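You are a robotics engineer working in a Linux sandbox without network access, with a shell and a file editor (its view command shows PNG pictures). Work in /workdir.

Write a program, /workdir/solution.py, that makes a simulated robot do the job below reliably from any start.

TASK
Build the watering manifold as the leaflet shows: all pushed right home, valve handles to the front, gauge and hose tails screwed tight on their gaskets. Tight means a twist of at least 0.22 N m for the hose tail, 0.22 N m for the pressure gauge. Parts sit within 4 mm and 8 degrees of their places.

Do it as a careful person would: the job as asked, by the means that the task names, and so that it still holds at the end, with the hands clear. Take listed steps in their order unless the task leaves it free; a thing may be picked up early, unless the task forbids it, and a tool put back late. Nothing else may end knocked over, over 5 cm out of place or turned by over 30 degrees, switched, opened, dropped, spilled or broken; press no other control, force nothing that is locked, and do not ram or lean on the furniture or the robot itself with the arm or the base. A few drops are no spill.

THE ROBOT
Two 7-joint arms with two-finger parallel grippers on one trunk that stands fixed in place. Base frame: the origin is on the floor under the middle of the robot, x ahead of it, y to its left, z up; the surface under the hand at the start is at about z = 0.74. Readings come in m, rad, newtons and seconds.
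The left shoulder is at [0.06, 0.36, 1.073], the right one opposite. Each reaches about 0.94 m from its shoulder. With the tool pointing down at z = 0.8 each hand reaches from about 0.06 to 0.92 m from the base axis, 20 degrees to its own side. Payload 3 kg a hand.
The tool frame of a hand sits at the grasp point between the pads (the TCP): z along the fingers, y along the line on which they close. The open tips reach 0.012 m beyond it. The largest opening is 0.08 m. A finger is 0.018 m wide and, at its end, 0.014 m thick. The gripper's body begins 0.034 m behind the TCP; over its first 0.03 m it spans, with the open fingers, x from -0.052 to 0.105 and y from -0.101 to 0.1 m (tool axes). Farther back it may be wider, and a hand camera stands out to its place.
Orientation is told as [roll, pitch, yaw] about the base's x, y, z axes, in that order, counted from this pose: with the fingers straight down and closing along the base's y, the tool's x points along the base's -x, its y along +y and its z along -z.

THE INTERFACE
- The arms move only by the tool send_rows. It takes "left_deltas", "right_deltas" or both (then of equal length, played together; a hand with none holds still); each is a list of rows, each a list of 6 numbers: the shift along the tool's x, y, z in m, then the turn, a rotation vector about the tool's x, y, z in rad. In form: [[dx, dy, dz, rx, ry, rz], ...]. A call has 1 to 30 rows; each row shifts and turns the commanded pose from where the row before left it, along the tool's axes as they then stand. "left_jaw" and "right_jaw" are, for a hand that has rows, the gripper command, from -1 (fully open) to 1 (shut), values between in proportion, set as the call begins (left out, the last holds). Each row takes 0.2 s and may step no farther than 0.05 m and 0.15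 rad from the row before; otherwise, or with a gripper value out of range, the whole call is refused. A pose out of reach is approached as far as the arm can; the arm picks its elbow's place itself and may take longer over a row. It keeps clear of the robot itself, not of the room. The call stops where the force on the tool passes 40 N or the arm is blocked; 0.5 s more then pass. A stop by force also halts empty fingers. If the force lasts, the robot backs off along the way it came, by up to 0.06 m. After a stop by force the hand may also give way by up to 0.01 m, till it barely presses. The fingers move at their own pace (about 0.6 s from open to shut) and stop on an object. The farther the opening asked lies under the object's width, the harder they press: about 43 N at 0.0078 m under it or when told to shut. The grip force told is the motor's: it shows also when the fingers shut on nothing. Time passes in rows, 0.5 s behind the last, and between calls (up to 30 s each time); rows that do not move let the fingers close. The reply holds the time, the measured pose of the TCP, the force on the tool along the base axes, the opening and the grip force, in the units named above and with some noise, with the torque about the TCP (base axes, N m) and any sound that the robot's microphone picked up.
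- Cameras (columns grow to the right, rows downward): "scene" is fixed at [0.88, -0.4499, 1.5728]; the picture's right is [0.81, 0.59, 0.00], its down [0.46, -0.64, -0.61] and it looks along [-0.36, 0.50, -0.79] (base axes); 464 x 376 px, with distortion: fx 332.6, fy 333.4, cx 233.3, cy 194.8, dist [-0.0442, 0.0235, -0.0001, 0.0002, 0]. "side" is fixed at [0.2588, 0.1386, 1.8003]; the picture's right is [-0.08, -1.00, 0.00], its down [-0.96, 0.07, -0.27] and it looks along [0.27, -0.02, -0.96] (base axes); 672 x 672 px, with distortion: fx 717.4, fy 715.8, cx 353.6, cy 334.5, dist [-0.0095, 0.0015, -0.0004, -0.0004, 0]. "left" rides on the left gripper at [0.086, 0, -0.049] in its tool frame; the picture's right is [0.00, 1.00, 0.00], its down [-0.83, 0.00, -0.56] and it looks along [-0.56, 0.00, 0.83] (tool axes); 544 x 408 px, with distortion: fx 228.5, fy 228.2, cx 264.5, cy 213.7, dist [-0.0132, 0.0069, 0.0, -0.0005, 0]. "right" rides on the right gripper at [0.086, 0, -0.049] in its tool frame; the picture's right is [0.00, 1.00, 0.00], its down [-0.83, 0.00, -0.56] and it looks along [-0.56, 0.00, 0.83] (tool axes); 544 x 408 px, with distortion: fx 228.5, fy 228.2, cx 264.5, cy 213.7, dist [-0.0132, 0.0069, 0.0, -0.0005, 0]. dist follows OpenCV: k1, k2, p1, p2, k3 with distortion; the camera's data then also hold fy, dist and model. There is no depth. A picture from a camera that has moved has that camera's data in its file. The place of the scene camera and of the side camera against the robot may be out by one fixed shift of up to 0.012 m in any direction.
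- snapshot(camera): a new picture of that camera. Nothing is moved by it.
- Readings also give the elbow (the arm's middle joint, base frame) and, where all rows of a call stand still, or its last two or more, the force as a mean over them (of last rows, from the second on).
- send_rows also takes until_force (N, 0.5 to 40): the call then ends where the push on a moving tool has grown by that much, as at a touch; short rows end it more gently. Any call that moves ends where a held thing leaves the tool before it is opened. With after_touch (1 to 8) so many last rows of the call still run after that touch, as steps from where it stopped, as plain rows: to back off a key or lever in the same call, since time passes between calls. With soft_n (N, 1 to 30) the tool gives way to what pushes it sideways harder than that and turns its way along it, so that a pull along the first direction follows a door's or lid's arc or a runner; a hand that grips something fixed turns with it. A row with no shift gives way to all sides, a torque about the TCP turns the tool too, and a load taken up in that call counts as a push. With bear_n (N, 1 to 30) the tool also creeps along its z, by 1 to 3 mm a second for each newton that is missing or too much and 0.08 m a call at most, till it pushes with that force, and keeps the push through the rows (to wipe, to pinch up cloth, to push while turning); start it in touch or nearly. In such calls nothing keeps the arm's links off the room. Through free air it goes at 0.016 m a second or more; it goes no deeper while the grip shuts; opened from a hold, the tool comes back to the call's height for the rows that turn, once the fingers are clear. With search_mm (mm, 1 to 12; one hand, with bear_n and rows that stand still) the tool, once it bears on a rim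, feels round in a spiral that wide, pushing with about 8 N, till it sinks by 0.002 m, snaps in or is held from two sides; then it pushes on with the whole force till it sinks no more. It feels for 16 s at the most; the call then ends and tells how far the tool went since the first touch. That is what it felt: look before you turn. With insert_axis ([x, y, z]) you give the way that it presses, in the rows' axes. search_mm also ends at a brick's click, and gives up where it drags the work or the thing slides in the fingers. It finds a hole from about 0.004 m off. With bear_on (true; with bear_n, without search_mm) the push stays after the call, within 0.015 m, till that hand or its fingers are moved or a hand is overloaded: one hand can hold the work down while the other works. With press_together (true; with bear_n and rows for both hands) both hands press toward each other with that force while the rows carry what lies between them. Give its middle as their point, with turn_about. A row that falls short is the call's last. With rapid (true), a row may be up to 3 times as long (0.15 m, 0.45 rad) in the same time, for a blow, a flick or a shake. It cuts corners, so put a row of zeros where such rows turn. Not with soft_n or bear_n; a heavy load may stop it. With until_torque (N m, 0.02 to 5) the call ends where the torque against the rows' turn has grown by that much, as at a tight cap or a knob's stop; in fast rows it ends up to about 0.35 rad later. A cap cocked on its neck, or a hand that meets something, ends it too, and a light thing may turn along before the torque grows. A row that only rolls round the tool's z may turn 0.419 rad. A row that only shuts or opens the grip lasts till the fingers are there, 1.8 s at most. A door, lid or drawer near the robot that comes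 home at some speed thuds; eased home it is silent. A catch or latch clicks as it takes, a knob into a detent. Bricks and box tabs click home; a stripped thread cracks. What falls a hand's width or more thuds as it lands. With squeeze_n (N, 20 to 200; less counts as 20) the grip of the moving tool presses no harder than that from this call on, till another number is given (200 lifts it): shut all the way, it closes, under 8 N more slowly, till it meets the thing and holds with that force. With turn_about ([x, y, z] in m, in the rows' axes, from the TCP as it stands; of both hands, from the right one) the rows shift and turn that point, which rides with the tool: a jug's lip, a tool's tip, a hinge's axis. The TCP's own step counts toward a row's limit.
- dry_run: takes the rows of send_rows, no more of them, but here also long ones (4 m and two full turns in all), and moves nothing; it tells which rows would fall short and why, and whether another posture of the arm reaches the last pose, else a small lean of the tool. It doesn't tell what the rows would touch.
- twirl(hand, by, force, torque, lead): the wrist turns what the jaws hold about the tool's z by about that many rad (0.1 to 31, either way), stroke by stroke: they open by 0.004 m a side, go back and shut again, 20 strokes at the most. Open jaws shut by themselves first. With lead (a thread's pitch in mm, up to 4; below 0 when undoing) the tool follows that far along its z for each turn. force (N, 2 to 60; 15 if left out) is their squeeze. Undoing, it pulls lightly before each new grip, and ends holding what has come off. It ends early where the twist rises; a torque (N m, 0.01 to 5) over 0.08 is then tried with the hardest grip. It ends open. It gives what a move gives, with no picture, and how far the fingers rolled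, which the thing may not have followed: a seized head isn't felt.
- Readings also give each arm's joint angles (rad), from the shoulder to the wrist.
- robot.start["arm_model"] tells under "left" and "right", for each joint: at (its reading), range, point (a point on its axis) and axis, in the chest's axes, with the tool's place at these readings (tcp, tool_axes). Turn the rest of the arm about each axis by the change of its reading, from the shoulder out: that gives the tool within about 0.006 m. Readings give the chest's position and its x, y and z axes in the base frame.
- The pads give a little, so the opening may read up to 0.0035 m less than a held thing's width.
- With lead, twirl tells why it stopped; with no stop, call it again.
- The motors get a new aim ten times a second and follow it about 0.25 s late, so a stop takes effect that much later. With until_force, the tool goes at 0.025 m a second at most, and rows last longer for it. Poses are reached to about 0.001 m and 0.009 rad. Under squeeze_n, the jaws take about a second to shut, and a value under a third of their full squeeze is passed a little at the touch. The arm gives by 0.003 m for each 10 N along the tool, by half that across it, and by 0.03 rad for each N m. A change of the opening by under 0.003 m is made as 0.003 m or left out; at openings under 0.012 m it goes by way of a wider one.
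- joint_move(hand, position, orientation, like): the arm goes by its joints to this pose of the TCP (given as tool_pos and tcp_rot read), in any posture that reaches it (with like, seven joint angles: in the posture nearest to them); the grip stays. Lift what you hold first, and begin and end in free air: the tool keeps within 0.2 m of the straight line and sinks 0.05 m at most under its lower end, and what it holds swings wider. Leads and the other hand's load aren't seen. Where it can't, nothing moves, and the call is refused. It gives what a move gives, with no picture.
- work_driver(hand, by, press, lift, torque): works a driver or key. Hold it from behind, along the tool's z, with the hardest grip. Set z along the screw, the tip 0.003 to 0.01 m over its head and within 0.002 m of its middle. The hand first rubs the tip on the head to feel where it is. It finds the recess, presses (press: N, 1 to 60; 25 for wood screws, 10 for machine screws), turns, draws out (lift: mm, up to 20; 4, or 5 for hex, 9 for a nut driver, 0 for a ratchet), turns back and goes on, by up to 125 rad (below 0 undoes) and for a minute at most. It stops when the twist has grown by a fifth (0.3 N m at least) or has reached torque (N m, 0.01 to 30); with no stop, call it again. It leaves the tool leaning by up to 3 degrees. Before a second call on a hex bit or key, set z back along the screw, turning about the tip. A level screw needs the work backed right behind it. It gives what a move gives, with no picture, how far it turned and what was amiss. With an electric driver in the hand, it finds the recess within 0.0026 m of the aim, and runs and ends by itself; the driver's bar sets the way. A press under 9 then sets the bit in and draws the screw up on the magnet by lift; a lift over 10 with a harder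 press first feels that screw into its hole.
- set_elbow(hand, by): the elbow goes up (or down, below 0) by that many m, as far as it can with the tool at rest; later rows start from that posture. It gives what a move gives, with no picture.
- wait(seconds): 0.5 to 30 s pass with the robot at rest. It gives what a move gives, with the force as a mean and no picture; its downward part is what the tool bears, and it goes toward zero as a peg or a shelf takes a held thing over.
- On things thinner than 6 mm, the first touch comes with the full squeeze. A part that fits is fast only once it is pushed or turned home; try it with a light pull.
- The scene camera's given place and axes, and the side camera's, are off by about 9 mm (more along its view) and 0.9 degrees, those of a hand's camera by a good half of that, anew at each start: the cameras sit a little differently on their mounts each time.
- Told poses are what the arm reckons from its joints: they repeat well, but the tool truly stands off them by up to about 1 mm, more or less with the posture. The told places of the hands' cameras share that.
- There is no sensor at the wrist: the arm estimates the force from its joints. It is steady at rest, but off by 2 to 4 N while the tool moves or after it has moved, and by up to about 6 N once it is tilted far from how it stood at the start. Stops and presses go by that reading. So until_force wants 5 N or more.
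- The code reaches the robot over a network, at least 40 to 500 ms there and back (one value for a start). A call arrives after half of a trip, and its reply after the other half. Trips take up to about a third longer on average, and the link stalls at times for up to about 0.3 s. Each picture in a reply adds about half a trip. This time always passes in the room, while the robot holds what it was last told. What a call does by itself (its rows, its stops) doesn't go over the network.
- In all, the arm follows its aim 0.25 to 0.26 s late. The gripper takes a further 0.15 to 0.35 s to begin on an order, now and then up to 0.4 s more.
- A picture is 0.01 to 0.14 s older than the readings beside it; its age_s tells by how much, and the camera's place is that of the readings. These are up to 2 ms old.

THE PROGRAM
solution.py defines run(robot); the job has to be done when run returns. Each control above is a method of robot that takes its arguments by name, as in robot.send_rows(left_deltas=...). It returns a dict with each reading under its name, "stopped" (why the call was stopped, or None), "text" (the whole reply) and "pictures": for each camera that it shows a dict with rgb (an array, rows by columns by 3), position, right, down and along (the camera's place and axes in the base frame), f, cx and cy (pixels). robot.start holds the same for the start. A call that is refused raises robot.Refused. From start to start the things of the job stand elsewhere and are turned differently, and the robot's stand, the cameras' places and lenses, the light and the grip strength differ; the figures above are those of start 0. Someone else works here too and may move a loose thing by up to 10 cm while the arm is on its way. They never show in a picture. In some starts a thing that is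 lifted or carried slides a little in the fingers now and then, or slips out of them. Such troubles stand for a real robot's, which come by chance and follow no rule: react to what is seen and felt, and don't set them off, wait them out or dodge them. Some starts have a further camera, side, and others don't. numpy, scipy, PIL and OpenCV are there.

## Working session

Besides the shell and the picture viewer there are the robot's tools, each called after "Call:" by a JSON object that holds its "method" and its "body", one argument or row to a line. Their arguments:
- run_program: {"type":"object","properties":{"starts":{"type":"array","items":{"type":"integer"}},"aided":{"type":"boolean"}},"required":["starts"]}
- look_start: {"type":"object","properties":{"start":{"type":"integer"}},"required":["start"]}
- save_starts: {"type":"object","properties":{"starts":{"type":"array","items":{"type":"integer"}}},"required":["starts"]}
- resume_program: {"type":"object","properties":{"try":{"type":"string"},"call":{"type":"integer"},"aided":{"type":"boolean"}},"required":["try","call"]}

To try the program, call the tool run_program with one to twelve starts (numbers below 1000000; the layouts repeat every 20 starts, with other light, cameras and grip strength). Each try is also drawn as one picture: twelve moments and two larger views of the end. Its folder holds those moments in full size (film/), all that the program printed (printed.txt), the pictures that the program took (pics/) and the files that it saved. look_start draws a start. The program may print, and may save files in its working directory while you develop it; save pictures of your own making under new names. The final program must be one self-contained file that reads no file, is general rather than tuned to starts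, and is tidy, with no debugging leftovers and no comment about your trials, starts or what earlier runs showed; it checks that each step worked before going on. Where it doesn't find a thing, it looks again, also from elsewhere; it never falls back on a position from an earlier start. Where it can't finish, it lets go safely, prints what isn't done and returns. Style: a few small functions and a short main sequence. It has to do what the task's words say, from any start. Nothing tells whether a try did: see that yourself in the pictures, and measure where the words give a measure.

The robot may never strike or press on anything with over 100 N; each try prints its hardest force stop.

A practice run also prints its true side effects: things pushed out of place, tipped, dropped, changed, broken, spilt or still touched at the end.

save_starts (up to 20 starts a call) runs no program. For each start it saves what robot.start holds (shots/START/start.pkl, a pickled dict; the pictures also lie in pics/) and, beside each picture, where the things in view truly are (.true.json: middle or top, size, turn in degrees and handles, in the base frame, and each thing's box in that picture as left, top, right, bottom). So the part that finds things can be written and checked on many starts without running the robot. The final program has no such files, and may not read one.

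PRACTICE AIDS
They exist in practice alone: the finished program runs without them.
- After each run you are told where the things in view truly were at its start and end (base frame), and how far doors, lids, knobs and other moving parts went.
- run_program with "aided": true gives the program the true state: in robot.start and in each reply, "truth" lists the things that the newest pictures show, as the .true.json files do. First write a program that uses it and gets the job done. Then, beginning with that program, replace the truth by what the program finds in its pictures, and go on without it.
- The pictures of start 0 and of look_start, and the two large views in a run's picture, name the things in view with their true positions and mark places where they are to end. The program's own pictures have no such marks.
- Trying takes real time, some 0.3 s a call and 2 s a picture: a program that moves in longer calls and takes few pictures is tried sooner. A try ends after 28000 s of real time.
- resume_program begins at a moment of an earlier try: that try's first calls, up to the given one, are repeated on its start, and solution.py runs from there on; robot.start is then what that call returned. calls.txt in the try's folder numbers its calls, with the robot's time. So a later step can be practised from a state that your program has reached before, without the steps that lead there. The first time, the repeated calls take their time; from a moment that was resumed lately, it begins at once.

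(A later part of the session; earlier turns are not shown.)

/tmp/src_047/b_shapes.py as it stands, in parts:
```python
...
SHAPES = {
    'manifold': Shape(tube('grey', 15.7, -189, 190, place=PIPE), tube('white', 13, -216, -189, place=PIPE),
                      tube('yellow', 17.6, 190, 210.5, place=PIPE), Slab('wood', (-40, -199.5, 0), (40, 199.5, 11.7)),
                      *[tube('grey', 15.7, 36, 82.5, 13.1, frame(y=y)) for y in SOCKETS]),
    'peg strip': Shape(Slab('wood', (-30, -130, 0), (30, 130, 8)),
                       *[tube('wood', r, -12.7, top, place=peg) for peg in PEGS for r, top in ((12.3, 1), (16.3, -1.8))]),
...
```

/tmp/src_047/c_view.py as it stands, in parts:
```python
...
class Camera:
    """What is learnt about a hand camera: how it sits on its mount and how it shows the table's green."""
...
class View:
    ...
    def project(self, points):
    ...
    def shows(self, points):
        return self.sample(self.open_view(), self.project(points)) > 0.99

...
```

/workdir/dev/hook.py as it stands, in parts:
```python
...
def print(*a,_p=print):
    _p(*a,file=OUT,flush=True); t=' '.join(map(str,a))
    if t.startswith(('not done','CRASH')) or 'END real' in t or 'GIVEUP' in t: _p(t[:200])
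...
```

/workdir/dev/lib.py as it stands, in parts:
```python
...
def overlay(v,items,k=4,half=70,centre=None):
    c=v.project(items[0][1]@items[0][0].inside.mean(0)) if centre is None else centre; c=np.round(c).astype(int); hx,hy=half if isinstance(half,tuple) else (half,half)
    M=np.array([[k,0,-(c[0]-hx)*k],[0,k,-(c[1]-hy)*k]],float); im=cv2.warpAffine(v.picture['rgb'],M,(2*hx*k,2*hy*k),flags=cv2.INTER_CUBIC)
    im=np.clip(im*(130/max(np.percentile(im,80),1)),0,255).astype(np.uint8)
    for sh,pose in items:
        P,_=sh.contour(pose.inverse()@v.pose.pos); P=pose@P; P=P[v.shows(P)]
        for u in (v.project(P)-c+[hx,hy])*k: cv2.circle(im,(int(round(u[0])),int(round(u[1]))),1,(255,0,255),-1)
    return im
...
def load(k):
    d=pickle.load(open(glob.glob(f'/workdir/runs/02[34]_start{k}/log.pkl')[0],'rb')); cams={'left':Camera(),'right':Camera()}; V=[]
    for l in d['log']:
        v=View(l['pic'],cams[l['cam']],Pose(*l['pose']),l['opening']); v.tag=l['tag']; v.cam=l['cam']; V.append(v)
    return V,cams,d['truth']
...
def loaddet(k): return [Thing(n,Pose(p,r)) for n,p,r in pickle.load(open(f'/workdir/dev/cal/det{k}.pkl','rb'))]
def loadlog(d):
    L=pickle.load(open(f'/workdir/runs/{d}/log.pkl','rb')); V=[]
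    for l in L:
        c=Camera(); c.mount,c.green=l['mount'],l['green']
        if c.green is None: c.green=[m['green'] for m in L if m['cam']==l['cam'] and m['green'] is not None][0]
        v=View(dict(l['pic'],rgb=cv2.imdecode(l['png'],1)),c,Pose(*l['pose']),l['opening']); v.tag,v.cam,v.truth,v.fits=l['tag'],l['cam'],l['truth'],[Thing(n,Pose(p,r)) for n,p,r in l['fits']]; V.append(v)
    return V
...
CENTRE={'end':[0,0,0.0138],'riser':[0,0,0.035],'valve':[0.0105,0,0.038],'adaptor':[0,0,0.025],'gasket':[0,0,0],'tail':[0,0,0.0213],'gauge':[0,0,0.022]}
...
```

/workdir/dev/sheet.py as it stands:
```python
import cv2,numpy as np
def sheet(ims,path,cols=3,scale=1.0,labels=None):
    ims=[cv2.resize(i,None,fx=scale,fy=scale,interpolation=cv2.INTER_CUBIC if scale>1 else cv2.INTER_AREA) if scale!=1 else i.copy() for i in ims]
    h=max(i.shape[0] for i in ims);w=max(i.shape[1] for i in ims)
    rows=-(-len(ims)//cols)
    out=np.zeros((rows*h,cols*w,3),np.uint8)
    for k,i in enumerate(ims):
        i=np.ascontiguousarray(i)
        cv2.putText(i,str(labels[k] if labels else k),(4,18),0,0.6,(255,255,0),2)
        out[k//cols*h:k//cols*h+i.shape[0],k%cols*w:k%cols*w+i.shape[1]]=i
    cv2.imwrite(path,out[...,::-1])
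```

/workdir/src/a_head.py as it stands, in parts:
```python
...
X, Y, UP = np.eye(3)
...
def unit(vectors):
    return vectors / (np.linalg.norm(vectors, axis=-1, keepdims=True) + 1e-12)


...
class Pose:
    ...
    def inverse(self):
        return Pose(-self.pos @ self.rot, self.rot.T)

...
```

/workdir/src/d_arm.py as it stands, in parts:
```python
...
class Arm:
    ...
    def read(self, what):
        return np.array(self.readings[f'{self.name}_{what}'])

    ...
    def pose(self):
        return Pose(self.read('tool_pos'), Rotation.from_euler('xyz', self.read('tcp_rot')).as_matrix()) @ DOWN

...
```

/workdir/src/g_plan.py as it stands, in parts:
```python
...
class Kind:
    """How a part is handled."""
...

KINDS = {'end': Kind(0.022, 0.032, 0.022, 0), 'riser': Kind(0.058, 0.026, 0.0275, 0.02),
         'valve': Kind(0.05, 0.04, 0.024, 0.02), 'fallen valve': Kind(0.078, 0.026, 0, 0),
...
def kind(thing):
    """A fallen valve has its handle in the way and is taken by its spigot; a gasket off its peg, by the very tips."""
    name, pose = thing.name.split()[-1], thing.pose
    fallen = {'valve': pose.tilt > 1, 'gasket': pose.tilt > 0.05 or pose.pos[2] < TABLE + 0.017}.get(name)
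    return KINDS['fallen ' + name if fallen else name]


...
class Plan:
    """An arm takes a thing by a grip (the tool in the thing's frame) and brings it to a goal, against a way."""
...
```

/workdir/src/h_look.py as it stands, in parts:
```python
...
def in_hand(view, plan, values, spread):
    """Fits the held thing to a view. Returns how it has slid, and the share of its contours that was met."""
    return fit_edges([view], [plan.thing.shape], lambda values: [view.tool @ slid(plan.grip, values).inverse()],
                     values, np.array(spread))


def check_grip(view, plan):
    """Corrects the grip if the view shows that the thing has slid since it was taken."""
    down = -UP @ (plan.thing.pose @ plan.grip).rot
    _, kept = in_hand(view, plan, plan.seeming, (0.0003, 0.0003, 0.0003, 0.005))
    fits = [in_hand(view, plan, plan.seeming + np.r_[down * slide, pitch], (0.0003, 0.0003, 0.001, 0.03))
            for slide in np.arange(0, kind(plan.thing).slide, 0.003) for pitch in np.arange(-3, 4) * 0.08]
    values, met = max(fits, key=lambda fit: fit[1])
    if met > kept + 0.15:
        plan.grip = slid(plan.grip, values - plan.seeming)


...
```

```bash
cd /workdir; sed -n 1,24p runs/058_start23/full.txt | cut -c1-260; echo; sed -n '/STEP 9 /,/STEP 13/p' runs/058_start27/full.txt | cut -c1-220
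```

```text
  55 #32 cal right 5 met 0.76 [-2.7  3.1 -8.7  1.2  1.8 -6. ] [667.5  49.7 740. ]
  80 #43 cal left 5 met 0.73 [-0.6 -1.8 -2.3 -4.3  2.4 -0.7] [668.3  49.6 740. ]
  80 #43 survey 17 [] v10
  80 #43 STEP 0 stop end
  80 #43 shift_aside gauge right  tilt 0>0 cost 0.4 tilts 0 0 yaws 29 14 [ 654.5 -208.5  740. ] -> [ 468.  -247.9  741. ]
 105 #46   v20 take gauge met 0.80 [ 654.3 -207.8  740. ] d [-0.2  0.6  0. ] [0. 0. 0.] 
 114 #51     held w 0.0489 f 30.2
 121 #55     let go gap 0.2 put_down
 124 #57 push_on stop end right  tilt 0>89 cost 2.1 tilts 54 37 yaws -75 79 [ 773.4 -159.5  740. ] -> [ 668.  -144.4  776. ]
 130 #61   v22 take stop end met 0.50 [ 773.7 -160.1  740. ] d [ 0.2 -0.6  0. ] [0. 0. 0.] true [0.773, -0.159, 0.754] y96 t0
 138 #66     held w 0.0323 f 30.1
 147 #70   v24 misplacement manifold met 0.21 [0. 0. 0.] 
 150 #73     send_rows right [ 667.6 -187.4  776.2] F [-0.1, -2.2, -1.2] w 0.0319 UNTIL 
 151 #74     send_rows right [ 666.3 -175.3  771.9] F [0.3, -3.8, -0.9] w 0.0313 stopped in row 2 (right hand): it sank and bears again, or is held from two sides {'the right tool went since the first touch': [-0.0013, 0.0116, -0.0036]}
 156 #75     send_rows right [ 667.2 -168.7  773.4] F [-0.4, -3.9, -1.7] w 0.0313 UNTIL 
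 159 #75     let go gap 2.6 push_on
 163 #78   v25 confirm stop end SEEN met 0.37 like 0.38 d [ 0.2 -6.1 -0.2] [-1.8  0.  -1.1] true [0.663, -0.177, 0.758] y101 t150
fitting the stop end: the stop end is not seen in its place
 182 #89   v26 look_at_stem stop end NOT SEEN met 0.36 like 0.04 d [0. 0. 0.] [0. 0. 0.] true [0.663, -0.177, 0.758] y101 t150
 219 #111 survey 17 ['stop end [ 666.7 -176.2  748.9] t70 true [0.663, -0.177, 0.758] y101 t150'] v28
 219 #111 shift_aside stop end right ANYHOW tilt 70>70 cost 1.1 tilts 15 15 yaws 75 44 [ 660.2 -191.1  743.5] -> [402.8 158.4 755.9]
 241 #114   v38 take stop end met 0.24 [ 660.2 -191.1  743.5] d [0. 0. 0.] [0. 0. 0.] true [0.663, -0.177, 0.758] y101 t150
fitting the stop end: the stop end is not seen where it should be
 259 #125   v39 look_at_stem stop end NOT SEEN met 0.37 like 0.04 d [0. 0. 0.] [0. 0. 0.] true [0.663, -0.177, 0.758] y101 t150

 725 #355 STEP 9 gasket
 725 #355 lay_gasket gasket right  tilt 0>0 cost 1.7 tilts 0 0 yaws 29 0 [ 462.2 -136.1  760.7] -> [568.6 141.3 905. ]
 733 #359   v86 take gasket met 0.88 [ 464.  -136.9  760.7] d [ 1.8 -0.8  0. ] [0. 0. 0.] true [0.462, -0.138, 0.761] y-91 t0
 753 #373   v87 ring slide -1 w 0.0337 F 0.8
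 756 #374     held w 0.0337 f 0.2
 762 #378   v88 misplacement red valve met 0.68 [ 1.5  2.2 -0. ] true [0.557, 0.142, 0.879] y-88 t0
 769 #382     let go gap 6.7 lay_gasket
 779 #390     send_rows right [569.7 143.6 919.7] F [0.0, 1.1, 1.9] w 0.0289 UNTIL 
 786 #392 STEP 10 gasket
 786 #392 lay_gasket gasket right  tilt 0>0 cost 1.7 tilts 0 0 yaws 29 44 [463.2 -71.1 760.7] -> [568.   46.3 905. ]
 793 #395   v89 take gasket met 0.86 [465.  -72.2 760.7] d [ 1.9 -1.   0. ] [0. 0. 0.] true [0.464, -0.073, 0.761] y-91 t0
 812 #408       pinch w 0.0337 F 0.4
 822 #415       pinch w 0.0337 F 0.5
 832 #422       pinch w 0.0337 F 0.2
 848 #431   v90 ring slide -1 w 0.0337 F 1.3
 851 #432     held w 0.0333 f 0.0
 856 #436   v91 misplacement blue valve met 0.58 [-0.6  0.4 -0. ] true [0.557, 0.048, 0.879] y-91 t0
 868 #444     let go gap 6.2 lay_gasket
 875 #449     send_rows right [567.4  46.9 919.7] F [0.0, 0.5, 2.0] w 0.0296 UNTIL 
 882 #451 STEP 11 gasket
 882 #451 lay_gasket gasket left  tilt 0>0 cost 1.6 tilts 0 0 yaws 0 -45 [465.   58.9 760.7] -> [567.5 -48.7 905. ]
 895 #455   v92 take gasket met 0.86 [465.3  55.7 760.7] d [ 0.3 -3.2  0. ] [0. 0. 0.] true [0.466, 0.057, 0.761] y-91 t0
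 912 #467   v93 ring slide -1 w 0.0337 F 0.8
 915 #468     held w 0.0337 f 0.7
 922 #472   v94 misplacement yellow valve met 0.53 [-0.7  0.  -0. ] true [0.557, -0.048, 0.879] y-90 t0
 927 #474     let go gap 6.3 lay_gasket
 942 #487     send_rows left [567.  -48.7 919.6] F [0.3, -0.9, 0.5] w 0.0289 UNTIL 
 950 #489 STEP 12 gasket
 950 #489 lay_gasket gasket right  tilt 0>0 cost 1.4 tilts 0 0 yaws 0 44 [464.1  -6.1 760.7] -> [ 566.9 -143.7  879. ]
 962 #493   v95 take gasket met 0.88 [466.1  -7.5 760.7] d [ 2.  -1.4  0. ] [0. 0. 0.] true [0.465, -0.008, 0.761] y-91 t0
 983 #507   v96 ring slide -1 w 0.0337 F 0.7
 986 #508     held w 0.0337 f 1.5
 991 #512   v97 misplacement adaptor met 0.68 [1.6 1.3 0. ] true [0.568, -0.143, 0.866] y11 t0
 998 #516     let go gap 6.0 lay_gasket
1006 #522     send_rows right [ 568.7 -142.2  893.3] F [-0.6, 0.2, 1.7] w 0.0289 UNTIL 
1013 #524 STEP 13 hose tail
```

```bash
cd /workdir; sed -n '/STEP 13 /,$p' runs/058_start25/full.txt | cut -c1-300
```

```text
 672 #441 STEP 13 hose tail
 678 #463 screw_on hose tail left  tilt 0>0 cost 0.5 tilts 0 0 yaws -45 -45 [270.9 -66.2 740. ] -> [519.3 141.  906.5]
 687 #466   v68 take hose tail met 0.80 [272.3 -68.6 740. ] d [ 1.3 -2.4  0. ] [0. 0. 0.] true [0.271, -0.067, 0.761] y-89 t0
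 694 #471     held w 0.0350 f 29.9
 712 #488   v70 held hose tail [-0.1  0.5  0.1  0.7] 0.60 [-0.1  0.5  0.1  0.7] 0.60  true-nominal(tool) [1.8 0.7 0.1] t1 F29.6
 712 #488   v70 misplacement red valve met 0.55 [-0.5 -2.3 -0. ] true [0.507, 0.142, 0.88] y-96 t1
 717 #493     send_rows left [519.2 139.3 933.3] F [0.5, -1.8, 0.8] w 0.035 UNTIL 
 718 #494     twirl left [518.9 140.9 930.2] F [0.0, -1.0, -1.0] w 0.0541  {'fingers rolled': 9.495, 'strokes': 4}
 751 #495     twirl left [518.6 140.5 927.2] F [0.1, 0.0, -1.7] w 0.0537  {'fingers rolled': 9.495, 'strokes': 4}
 794 #496     twirl left [518.4 140.2 926.5] F [0.7, -0.4, -0.2] w 0.0534 the twist at the wrist rose to the torque asked for {'fingers rolled': 5.794, 'strokes': 4}
 845 #506   v71 confirm hose tail SEEN met 0.48 like 0.87 d [0.  3.1 0.6] [3.9 0.3 0. ] true [0.518, 0.142, 0.928] y-91 t0
 845 #506 STEP 14 hose tail
 857 #525 screw_on hose tail left  tilt 0>0 cost 0.5 tilts 0 0 yaws -45 -45 [ 292.1 -130.7  740. ] -> [518.7  46.  906.5]
 867 #528     joint_move left [ 291.7 -130.7 1079.9] F [0.3, 0.5, 0.3] w 0.0496  
 873 #531   v72 take hose tail met 0.81 [ 293.8 -132.2  740. ] d [ 1.7 -1.6  0. ] [0. 0. 0.] true [0.293, -0.13, 0.761] y-100 t0
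 880 #536     held w 0.0347 f 30.1
 892 #547     SHORT try_move move holding 2 from [376.6  28.3 906.2] to [412.5  34.1 890.2] err [-35.9  -5.6  16.1] [ 0.  -0.2 -0. ] F [-1.3  0.3 -3.4] w 0.0357 q [-0.4 -1.7  2.   2.5  1.9  0.3  0.1]
fitting the hose tail: the right hand did not get there: it fell short
 907 #555     let go gap -166.3 put_down
 925 #568   v74 look_at_stem hose tail NOT SEEN met 0.38 like 0.00 d [0. 0. 0.] [0. 0. 0.] true [0.518, 0.142, 0.928] y-91 t0
 949 #582     joint_move right [ 400.3 -419.3 1079.9] F [-1.8, 1.4, -1.8] w 0.0796  
 965 #592 survey 17 [] v76
 975 #609 screw_on hose tail left  tilt 0>0 cost 0.5 tilts 0 0 yaws -45 -45 [ 295.3 -127.5  740. ] -> [518.7  46.  906.5]
 985 #612   v86 take hose tail met 0.79 [ 295.7 -129.9  740. ] d [ 0.4 -2.3  0. ] [0. 0. 0.] true [0.295, -0.129, 0.761] y-99 t0
 992 #617     held w 0.0343 f 29.8
1010 #633   v88 held hose tail [ 0.1  0.1  0.1 -0.3] 0.61 [ 0.3 -0.  -0.1 -1. ] 0.62  true-nominal(tool) [ 1.2 -0.3 -0.4] t0 F29.7
1010 #633   v88 misplacement blue valve met 0.53 [0.7 2.4 0. ] true [0.507, 0.047, 0.879] y-82 t1
1016 #639     send_rows left [518.4  48.3 932.9] F [0.3, -0.7, 0.2] w 0.0343 UNTIL 
1017 #640     twirl left [518.2  47.9 930.1] F [0.2, 0.3, -1.0] w 0.0537  {'fingers rolled': 9.495, 'strokes': 5}
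1058 #641     twirl left [518.4  48.8 927. ] F [0.5, -0.2, -0.7] w 0.0537  {'fingers rolled': 9.495, 'strokes': 5}
1101 #642     twirl left [518.2  48.6 924.7] F [-0.4, 0.0, -0.7] w 0.0534 the twist at the wrist rose to the torque asked for {'fingers rolled': 5.917, 'strokes': 4}
1143 #652   v89 confirm hose tail SEEN met 0.54 like 0.86 d [ 0.7 -0.8  2.9] [ 0.9 -3.1  0. ] true [0.518, 0.048, 0.928] y-97 t0
1143 #652 STEP 15 hose tail
1154 #669 shift_aside hose tail left  tilt 112>36 cost 2.1 tilts 41 33 yaws -88 -118 [ 359.6 -181.   762.5] -> [270.9 -46.6 750.9]
1166 #672   v90 take hose tail met 0.65 [ 360.1 -182.9  762.5] d [ 0.6 -1.9  0. ] [-0.  -0.  -0.1] true [0.361, -0.202, 0.754] y-89 t112
1173 #677     held w 0.0343 f 30.6
1188 #683     let go gap 0.3 put_down
1190 #685 screw_on hose tail right  tilt 0>0 cost 0.8 tilts 0 0 yaws 61 44 [270.9 -46.6 740. ] -> [518.2 -49.  906.5]
1198 #689     joint_move left [ 329.6  560.2 1079.6] F [-0.1, 0.2, 0.3] w 0.0503  
1210 #693   v92 take hose tail met 0.84 [269.5 -43.2 740. ] d [-1.4  3.4  0. ] [0. 0. 0.] true [0.269, -0.044, 0.761] y61 t0
1217 #698     held w 0.0343 f 29.7
1228 #707     SHORT try_move move holding 2 from [374.  -28.8 898.9] to [410.8 -35.5 885.2] err [-30.    4.8  11.8] [-0.   0.2  0.1] F [ 3.1  0.4 -0.4] w 0.0364 q [-0.4 -1.7  2.   2.4  1.9  0.2  0.1]
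fitting the hose tail: the left hand did not get there: it fell short
1247 #718     let go gap -166.4 put_down
1262 #727   v94 look_at_stem hose tail NOT SEEN met 0.40 like 0.00 d [0. 0. 0.] [0. 0. 0.] true [0.518, 0.048, 0.928] y-97 t0
1275 #735     joint_move left [ 700.   260.2 1080.4] F [-0.8, -0.1, -1.6] w 0.0799  
1301 #752 survey 17 [] v96
1312 #767 screw_on hose tail right  tilt 0>0 cost 0.8 tilts 0 0 yaws 75 44 [267.3 -42.7 740. ] -> [518.2 -49.  906.5]
1319 #770   v106 take hose tail met 0.91 [268.3 -42.6 740. ] d [1.  0.2 0. ] [0. 0. 0.] true [0.268, -0.044, 0.761] y61 t0
1327 #775     held w 0.0350 f 30.3
1344 #789   v108 held hose tail [0.3 0.2 0.5 0. ] 0.68 [0.3 0.2 0.5 0. ] 0.68  true-nominal(tool) [1.  0.1 0.2] t0 F30.0
1344 #789   v108 misplacement yellow valve met 0.59 [ 0.9 -0.5  0. ] true [0.508, -0.049, 0.88] y-94 t1
1350 #795     send_rows right [518.9 -49.5 933.5] F [0.9, 1.0, 0.7] w 0.035 UNTIL 
1351 #796     twirl right [518.3 -49.8 931.4] F [-0.6, 2.1, -0.7] w 0.0544  {'fingers rolled': 9.495, 'strokes': 5}
1392 #797     twirl right [518.1 -49.6 928.8] F [-0.3, -0.6, -0.6] w 0.0544  {'fingers rolled': 9.495, 'strokes': 5}
1435 #798     twirl right [517.9 -50.4 928. ] F [0.3, 0.6, -0.2] w 0.0547 the twist at the wrist rose to the torque asked for {'fingers rolled': 6.65, 'strokes': 5}
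1484 #805     SHORT try_move holding __exit__ 9 from [373.8 -29.  898.8] to [353.9 121.3 978.9] err [  7.4 -56.5 -30. ] [ -1.6 -14.8  -3.7] F [ 2.5 -0.6 -2.6] w 0.0357 q [ 2.3 -1.5 -1.4  2.9 -2.1  1.8  1.9]
1487 #808   v109 confirm hose tail SEEN met 0.46 like 0.87 d [-0.8  0.8 -0.5] [-0.2  2.8  0. ] true [0.518, -0.048, 0.928] y28 t0
1487 #808 STEP 16 gauge
1492 #811     joint_move left [ 330.2  560.2 1079.6] F [0.2, -0.7, 0.2] w 0.0357  
1500 #817 screw_on gauge right  tilt 0>0 cost 1.3 tilts 0 0 yaws 15 29 [ 397.9 -318.7  740. ] -> [ 517.6 -144.   880.5]
1504 #819   v110 take gauge met 0.87 [ 398.9 -318.7  740. ] d [0.9 0.  0. ] [0. 0. 0.] 
1511 #824     held w 0.0490 f 29.7
1528 #836   v112 held gauge [ 0.   0.  -0.1  0.2] 0.71 [ 0.   0.  -0.1  0.2] 0.71   F29.8
1528 #836   v112 misplacement adaptor met 0.51 [-0.1  1.   0. ] true [0.519, -0.144, 0.866] y-16 t1
1534 #842     send_rows right [ 518.4 -143.6  935.5] F [-0.2, -0.1, -1.2] w 0.0486 UNTIL 
1536 #843     twirl right [ 518.1 -143.7  932.5] F [0.1, 1.6, -0.8] w 0.0734  {'fingers rolled': 9.495, 'strokes': 5}
1578 #844     twirl right [ 519.  -144.2  930. ] F [-1.6, 0.2, -0.6] w 0.0731  {'fingers rolled': 9.495, 'strokes': 5}
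1620 #845     twirl right [ 518.9 -144.   927.8] F [-0.3, 1.7, -0.5] w 0.0731 the twist at the wrist rose to the torque asked for {'fingers rolled': 6.109, 'strokes': 5}
1672 #855   v113 confirm gauge SEEN met 0.78 like 0.34 d [0.3 0.9 0.2] [0.  0.1 0. ] 
1680 #857 END real 1895
```

```bash
cd /workdir; sed -n '/STEP 16/,$p' runs/058_start27/full.txt | cut -c1-250; python - <<'P'
exec(open('/workdir/dev/lib.py').read())
V=loadlog('058_start27')
ims=[overlay(V[k],[],k=3,half=(55,55),centre=V[k].project(V[k].tool@np.array([0,0,0.015]))) for k in (87,90,91)]
P=np.array([0.568,0.047,0.905])
for k,v in enumerate(V):
    if 91<k<112 and v.shows(P[None])[0] and np.linalg.norm(v.pose.pos-P)<0.2: print(k,v.tag,np.linalg.norm(v.pose.pos-P))
ims2=[overlay(V[k],[],k=3,half=(55,55),centre=V[k].project(P)) for k in (94,100,104)]
cv2.imwrite('/workdir/v/a.png',np.vstack([np.hstack(ims),np.hstack(ims2)])[...,::-1])
for k in (89,90,91,92,94): print(k,[t['centre'] for t in V[k].truth if 'gasket' in t['name']])
P
```

```text
1624 #674 STEP 16 gauge
1634 #679 screw_on gauge right  tilt 0>0 cost 1.2 tilts 0 0 yaws 15 29 [ 401.2 -300.5  740. ] -> [ 566.9 -143.7  880.5]
1639 #681   v112 take gauge met 0.84 [ 402.5 -300.7  740. ] d [ 1.2 -0.1  0. ] [0. 0. 0.] 
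1648 #686     held w 0.0485 f 35.3
1667 #698   v114 held gauge [ 0.5 -0.4 -0.2  0.2] 0.60 [-0.  -0.5 -0.7  2.7] 0.63   F34.9
1667 #698   v114 misplacement adaptor met 0.52 [ 1.2  0.4 -0. ] true [0.568, -0.143, 0.866] y9 t0
1673 #702     send_rows right [ 567.9 -143.6  936.1] F [-0.8, -0.5, 0.6] w 0.0485 UNTIL 
1674 #703     send_rows right [ 570.2 -144.3  935.1] F [-0.1, 8.3, 7.5] w 0.0485  {'the right tool went since the first touch': [0.0022, -0.0005, -0.0009]}
1692 #704     twirl right [ 569.5 -143.   933.4] F [-0.2, 0.0, 0.3] w 0.0733  {'fingers rolled': 9.495, 'strokes': 5}
1736 #705     twirl right [ 569.9 -142.6  932.4] F [-0.4, 1.0, 1.9] w 0.0733  {'fingers rolled': 9.495, 'strokes': 5}
1781 #706     twirl right [ 571.3 -142.6  931.7] F [0.1, -0.2, -0.4] w 0.0729 the twist at the wrist rose to the torque asked for {'fingers rolled': 5.829, 'strokes': 5}
fitting the gauge: the gauge did not get tight
1857 #726   v115 look_at_stem gauge SEEN met 0.83 like 0.32 d [0.8 2.6 1.5] [ 0.3  0.1 -0. ] 
1899 #748 survey 18 ['gauge [ 567.9 -141.3  909.6] t0 '] v117
1906 #752 screw_on gauge right  tilt 0>0 cost 0.4 tilts 0 0 yaws 29 29 [ 567.8 -141.1  882. ] -> [ 566.9 -143.7  880.5]
1911 #754   v127 take gauge met 0.84 [ 568.1 -141.4  882. ] d [ 0.3 -0.4  0. ] [0. 0. 0.] 
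1918 #758     held w 0.0485 f 35.3
1933 #767     twirl right [ 568.7 -141.8  928. ] F [-1.2, -0.9, -0.6] w 0.074 the twist at the wrist rose to the torque asked for {'fingers rolled': 0.035, 'strokes': 2}
1960 #777   v129 confirm gauge SEEN met 0.86 like 0.34 d [1.8 2.1 0.4] [-0.  -0.1  0. ] 
1970 #779 END real 2026
94 line_up 0.11651332914829572
101 confirm 0.18119589410304268
104 line_up 0.13635130411706115
105 confirm 0.14926642125202522
89 [[0.466, 0.057, 0.761], [0.465, -0.008, 0.761], [0.464, -0.073, 0.761], [0.567, 0.143, 0.905]]
90 [[0.466, 0.057, 0.761], [0.465, -0.008, 0.761], [0.464, -0.073, 0.775], [0.567, 0.143, 0.905]]
91 [[0.466, 0.057, 0.761], [0.465, -0.008, 0.761], [0.463, -0.073, 0.761], [0.567, 0.143, 0.905]]
92 [[0.466, 0.057, 0.761], [0.465, -0.008, 0.761], [0.463, -0.073, 0.761], [0.567, 0.143, 0.905]]
94 [[0.567, -0.047, 0.944], [0.465, -0.008, 0.761], [0.463, -0.073, 0.761], [0.567, 0.143, 0.905]]
```

View /workdir/v/a.png

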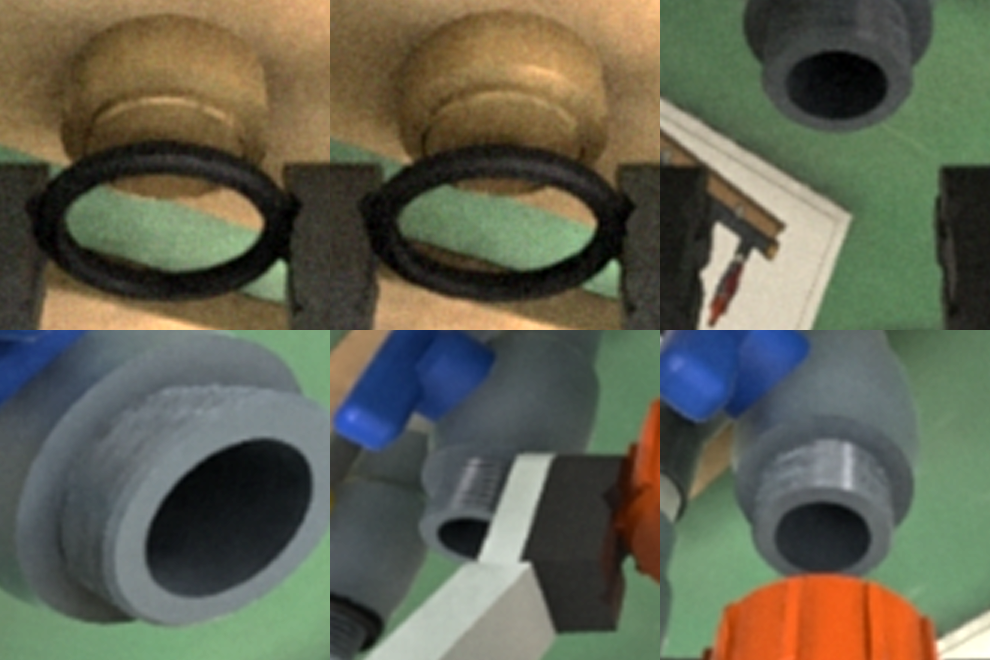

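```bash
cd /workdir; grep -E "^ *(44[4-9]|450)\b" runs/058_start27/calls.txt | cut -c1-260; python - <<'P'
exec(open('/workdir/dev/lib.py').read())
V=loadlog('058_start23')
ims=[overlay(V[22],[(SHAPES['stop end'],V[22].fits[0].pose)],k=3,half=(55,55))]
ims+=[overlay(V[k],[],k=3,half=(55,55),centre=V[k].project(V[k].tool@np.array([0,0,0.005]))) for k in (23,24)]
P=np.array([0.663,-0.177,0.758])
ims2=[overlay(V[k],[],k=3,half=(55,55),centre=V[k].project(P)) for k in (25,26,38)]
cv2.imwrite('/workdir/v/a.png',np.vstack([np.hstack(ims),np.hstack(ims2)])[...,::-1])
for k in (22,23,24): print(k,V[k].tool.pos,[(t['centre'],t['tilt'],t['yaw']) for t in V[k].truth if 'stop' in t['name']])
for k in range(20): print(k,np.round(pickle.load(open(f'/workdir/dev/cal/{k}.pkl','rb'))['M'][0][:2],3),end='; ')
P
```

```text
444 868.0 s send_rows
445 869.5 s send_rows
446 871.5 s send_rows
447 873.9 s send_rows
448 874.9 s send_rows
449 878.1 s send_rows
450 879.6 s send_rows
22 [ 0.7733 -0.1592  0.8222] [([0.773, -0.159, 0.754], 0, 96.0)]
23 [ 0.774  -0.1607  0.7617] [([0.774, -0.159, 0.754], 0, 96.0)]
24 [ 0.6678 -0.2122  0.7762] [([0.665, -0.204, 0.765], 90, 178.0)]
0 [0.618 0.101]; 1 [0.67 0.15]; 2 [ 0.569 -0.051]; 3 [0.667 0.049]; 4 [0.62 0.1 ]; 5 [ 0.519 -0.   ]; 6 [0.618 0.   ]; 7 [0.568 0.001]; 8 [0.518 0.15 ]; 9 [0.669 0.001]; 10 [ 0.568 -0.051]; 11 [0.619 0.099]; 12 [ 0.668 -0.001]; 13 [0.568 0.05 ]; 14 [0.568 0.002]; 15 [0.518 0.049]; 16 [0.62  0.149]; 17 [0.568 0.05 ]; 18 [0.567 0.   ]; 19 [0.518 0.15 ]; 
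```

View /workdir/v/a.png

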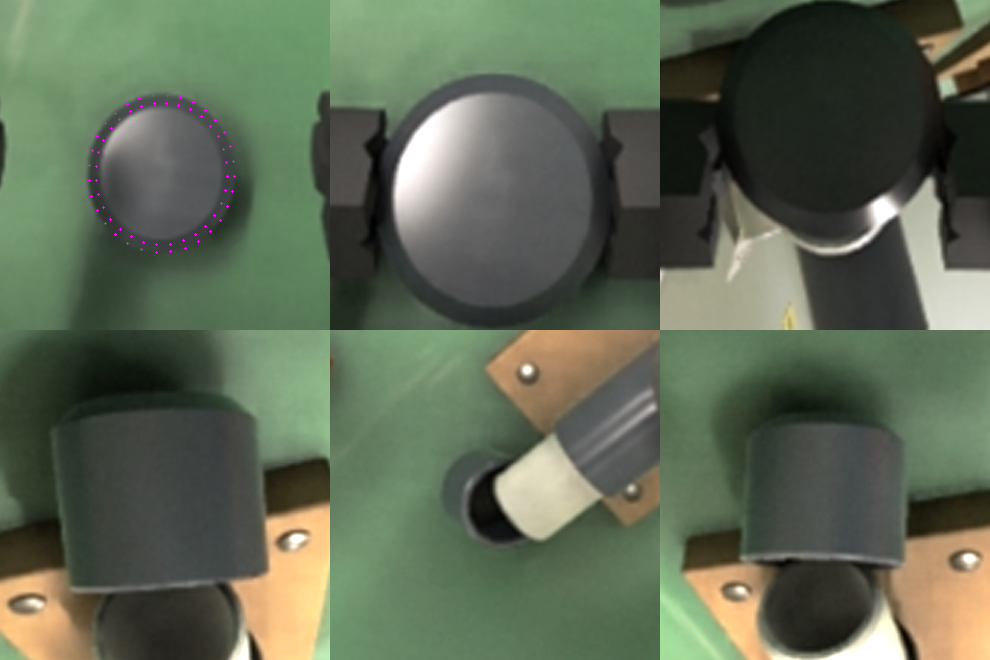

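```bash
cd /workdir; python - <<'P'
import sys; sys.path.insert(0,'/tmp'); from sub import *
f='/workdir/src/h_look.py'
sub(f,"""    down = -UP @ (plan.thing.pose @ plan.grip).rot
""","""    then, now = [unit(-UP @ tool.rot * [1, 0, 1]) for tool in (plan.thing.pose @ plan.grip, view.tool)]
    downs = [now] if now @ then > 0.9 else [then, unit(then + now), now]
""")
sub(f,"""            for slide in np.arange(0, kind(plan.thing).slide, 0.003) for pitch in np.arange(-3, 4) * 0.08]""",
"""            for down in downs for slide in np.arange(0, kind(plan.thing).slide, 0.003) for pitch in np.arange(-3, 4) * 0.08]""")
sub('/workdir/src/g_plan.py',"Kind(0.022, 0.032, 0.022, 0)","Kind(0.022, 0.032, 0.022, 0.02)")
P
cat > dev/t_end.py <<'P'
exec(open('/workdir/dev/lib.py').read())
for d in sys.argv[1:]:
    V=loadlog(d)
    for k,v in enumerate(V[:70]):
        if v.tag=='take' and v.fits and v.fits[0].name=='stop end' and V[k+1].tag=='grasp' and V[k+2].tag in('present','line_up'):
            t=v.fits[0]; g=t.pose.inverse()@V[k+1].tool; plan=Plan(0,None,t,g,0,None,None); plan.seeming,m0=in_hand(V[k+1],plan,np.zeros(4),(0.002,0.002,0.002,0.02))
            w=V[k+2]; R=[]; _f=fit_edges
            def fit_edges(*a,**kw): r=_f(*a,**kw); R.append(r); return r
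            t0=time.time(); check_grip(w,plan); fit_edges=_f
            T=[u for u in w.truth or [] if 'stop' in u['name']]; c=(w.tool@plan.grip.inverse())@np.array(CENTRE['end']); c0=(w.tool@g.inverse())@np.array(CENTRE['end'])
            b=max(R,key=lambda r:r[1])
            print(d,k,'first %.2f kept %.2f best %.2f'%(m0,R[0][1],b[1]),np.round((b[0]-plan.seeming)*[1e3,1e3,1e3,57],1),'USED' if plan.grip is not g else '',T and np.round((T[0]['centre']-c0)*1e3,1),T and np.round((T[0]['centre']-c)*1e3,1),'%.0fs'%(time.time()-t0))
P
OMP_NUM_THREADS=1 python dev/t_end.py $(cd runs; ls -d 04[0-7]_* 058_* | while read d; do [ -f $d/log.pkl ] && echo $d; done) 2>&1 | tail -40
```

```text
(no output)
```

```bash
cd /workdir; python - <<'P'
import pickle,numpy as np
np.set_printoptions(precision=3,suppress=True,linewidth=200)
s=pickle.load(open('shots/5/start.pkl','rb'))
for n in ('left','right'):
    m=s['arm_model'][n]
    for k in ('at','range','point','axis','tcp'): print(n,k,np.array(m[k]).round(3).tolist())
print([k for k in s])
P
grep -h "SHORT.*holding" runs/04*/full.txt runs/05*/full.txt | cut -c1-250
```

```text
left at [0.11, -0.253, 0.142, 2.371, 0.042, 1.021, 0.224]
left range [[-2.862, 2.862], [-1.728, 1.728], [-2.862, 2.862], [0.105, 3.037], [-2.862, 2.862], [-0.576, 3.124], [-3.648, 2.077]]
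left point [[0.06, 0.36, 0.0], [0.06, 0.36, 0.0], [-0.019, 0.369, 0.306], [0.059, 0.348, 0.326], [0.419, 0.262, 0.196], [0.419, 0.262, 0.196], [0.505, 0.243, 0.089]]
left axis [[0.0, 0.0, -1.0], [0.11, 0.994, 0.0], [0.249, -0.027, -0.968], [0.244, 0.969, 0.035], [-0.832, 0.19, 0.522], [0.223, 0.975, -0.0], [-0.001, 0.0, 1.0]]
left tcp [0.505, 0.243, -0.011]
right at [0.086, -0.119, 0.056, 2.243, 0.007, 1.019, 0.136]
right range [[-2.862, 2.862], [-1.728, 1.728], [-2.862, 2.862], [0.105, 3.037], [-2.862, 2.862], [-0.576, 3.124], [-3.648, 2.077]]
right point [[0.06, -0.36, 0.0], [0.06, -0.36, 0.0], [0.023, -0.363, 0.314], [0.104, -0.352, 0.324], [0.47, -0.3, 0.192], [0.47, -0.3, 0.192], [0.557, -0.288, 0.085]]
right axis [[0.0, 0.0, 1.0], [-0.086, 0.996, 0.0], [-0.118, -0.01, 0.993], [-0.141, 0.99, -0.007], [0.843, 0.116, -0.525], [-0.137, 0.991, -0.0], [-0.001, -0.0, -1.0]]
right tcp [0.557, -0.288, -0.015]
['stopped', 'text', 't', 'left_tool_pos', 'left_tcp_rot', 'left_wrist_force', 'left_torque', 'left_width', 'left_grip_force', 'left_joint angles', 'left_elbow', 'right_tool_pos', 'right_tcp_rot', 'right_wrist_force', 'right_torque', 'right_width', 'right_grip_force', 'right_joint angles', 'right_elbow', 'chest position', 'chest axes', 'pictures', 'arm_model']
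 892 #547     SHORT try_move move holding 2 from [376.6  28.3 906.2] to [412.5  34.1 890.2] err [-35.9  -5.6  16.1] [ 0.  -0.2 -0. ] F [-1.3  0.3 -3.4] w 0.0357 q [-0.4 -1.7  2.   2.5  1.9  0.3  0.1]
1228 #707     SHORT try_move move holding 2 from [374.  -28.8 898.9] to [410.8 -35.5 885.2] err [-30.    4.8  11.8] [-0.   0.2  0.1] F [ 3.1  0.4 -0.4] w 0.0364 q [-0.4 -1.7  2.   2.4  1.9  0.2  0.1]
1484 #805     SHORT try_move holding __exit__ 9 from [373.8 -29.  898.8] to [353.9 121.3 978.9] err [  7.4 -56.5 -30. ] [ -1.6 -14.8  -3.7] F [ 2.5 -0.6 -2.6] w 0.0357 q [ 2.3 -1.5 -1.4  2.9 -2.1  1.8  1.9]
```

```bash
cd /workdir; ls runs | tr '\n' ' ' | tail -c 900; echo; python - <<'P'
exec(open('/workdir/dev/lib.py').read())
V=loadlog('058_start23'); print([(k,v.tag,[f.name for f in v.fits]) for k,v in enumerate(V[19:27],19)])
P
```

```text
_start2 023_start3 023_start4 023_start5 023_start6 023_start7 023_start8 023_start9 024_start10 024_start11 024_start12 024_start13 024_start14 024_start15 024_start16 024_start17 024_start18 024_start19 025_start0 026_start0 027_start0 028_start0 029_start0 030_start0 031_start0 032_start0 033_start0 034_start0 035_start0 036_start0 037_start0 038_start0 039_start1 039_start2 040_start1 040_start2 040_start3 040_start4 041_start10 041_start11 041_start3 041_start5 041_start6 041_start7 041_start8 041_start9 042_start0 042_start11 042_start7 042_start9 043_start1 043_start11 043_start4 043_start8 044_start11 044_start2 044_start4 045_start0 045_start13 045_start7 046_start7 047_start21 047_start22 047_start24 047_start26 048_start24 049_start24 050_start24 051_start24 052_start24 053_start24 054_start24 055_start24 056_start24 057_start24 058_start23 058_start25 058_start26 058_start27 
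[(19, 'look_from', []), (20, 'take', ['gauge']), (21, 'grasp', []), (22, 'take', ['stop end']), (23, 'grasp', []), (24, 'line_up', []), (25, 'confirm', ['stop end']), (26, 'look_from', ['stop end'])]
```

```bash
cd /workdir; python - <<'P'
import sys; sys.path.insert(0,'/tmp'); from sub import *
sub('dev/lib.py',"def loadlog(d):","def loadlog(d,n=None):")
sub('dev/lib.py',"    for l in L:\n        c=Camera()","    for l in L[:n]:\n        c=Camera()")
sub('dev/t_end.py',"V=loadlog(d)","V=loadlog(d,60)")
sub('dev/t_end.py',"V[:70]","V[:-2]")
P
OMP_NUM_THREADS=1 python -u dev/t_end.py $(cd runs; ls -d 04[1-7]_* 058_* | while read d; do [ -f $d/log.pkl ] && echo $d; done) 2>&1 | tail -40
```

```text
043_start1 21 first 0.58 kept 0.24 best 0.46 [-1.  -1.2  5.1 11.7] USED [-0.1  0.7 -3.5] [-1.2 -2.9  1.6] 5s
043_start11 20 first 0.39 kept 0.38 best 0.55 [1.3 0.1 1.3 6. ] USED [-0.7  0.3 -2.1] [-0.6  0.6  0.5] 5s
043_start4 22 first 0.45 kept 0.36 best 0.72 [  0.5  -1.3  -0.8 -16.9] USED [-0.5  2.   0.5] [-1.7  3.  -2.3] 5s
043_start8 36 first 0.71 kept 0.40 best 0.88 [-1.6 -0.1  3.  -8.5] USED [-1.1  0.5 -2.3] [-1.  -0.1  2.2] 2s
047_start21 21 first 0.32 kept 0.27 best 0.62 [  0.1   0.7  -0.6 -15.7] USED [-0.8 -0.4  0.1] [-0.1  0.5 -2.6] 5s
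047_start22 22 first 0.66 kept 0.76 best 0.84 [-0.1  0.1  1.5  3.2]  [0.6 1.1 1. ] [0.6 1.1 1. ] 5s
047_start24 22 first 0.48 kept 0.29 best 0.54 [0.1 0.3 3.1 7.2] USED [-0.7  0.4 -1.5] [-0.4 -1.3  2.2] 5s
047_start26 24 first 0.69 kept 0.55 best 0.62 [-2.4 -0.3  1.7  0.5]  [-0.  -0.4 -1.2] [-0.  -0.4 -1.2] 5s
058_start23 22 first 0.45 kept 0.03 best 0.68 [  7.1   0.8   8.3 -10. ] USED [ -2.8   0.3 -10.5] [ 0.5  1.3 -1.6] 5s
058_start25 20 first 0.65 kept 0.71 best 0.71 [ 0.4 -0.5  0.4  0.7]  [0.7 0.9 0.8] [0.7 0.9 0.8] 5s
058_start26 24 first 0.69 kept 0.61 best 0.82 [-2.3 -1.   1.8  0.5] USED [ 0.1 -0.4 -0.5] [ 0.3 -1.   2.4] 5s
058_start27 22 first 0.34 kept 0.49 best 0.69 [-2.7  0.1  1.7  3.2] USED [ 0.1 -1.9  0.6] [-0.7 -2.2  3.2] 5s
```

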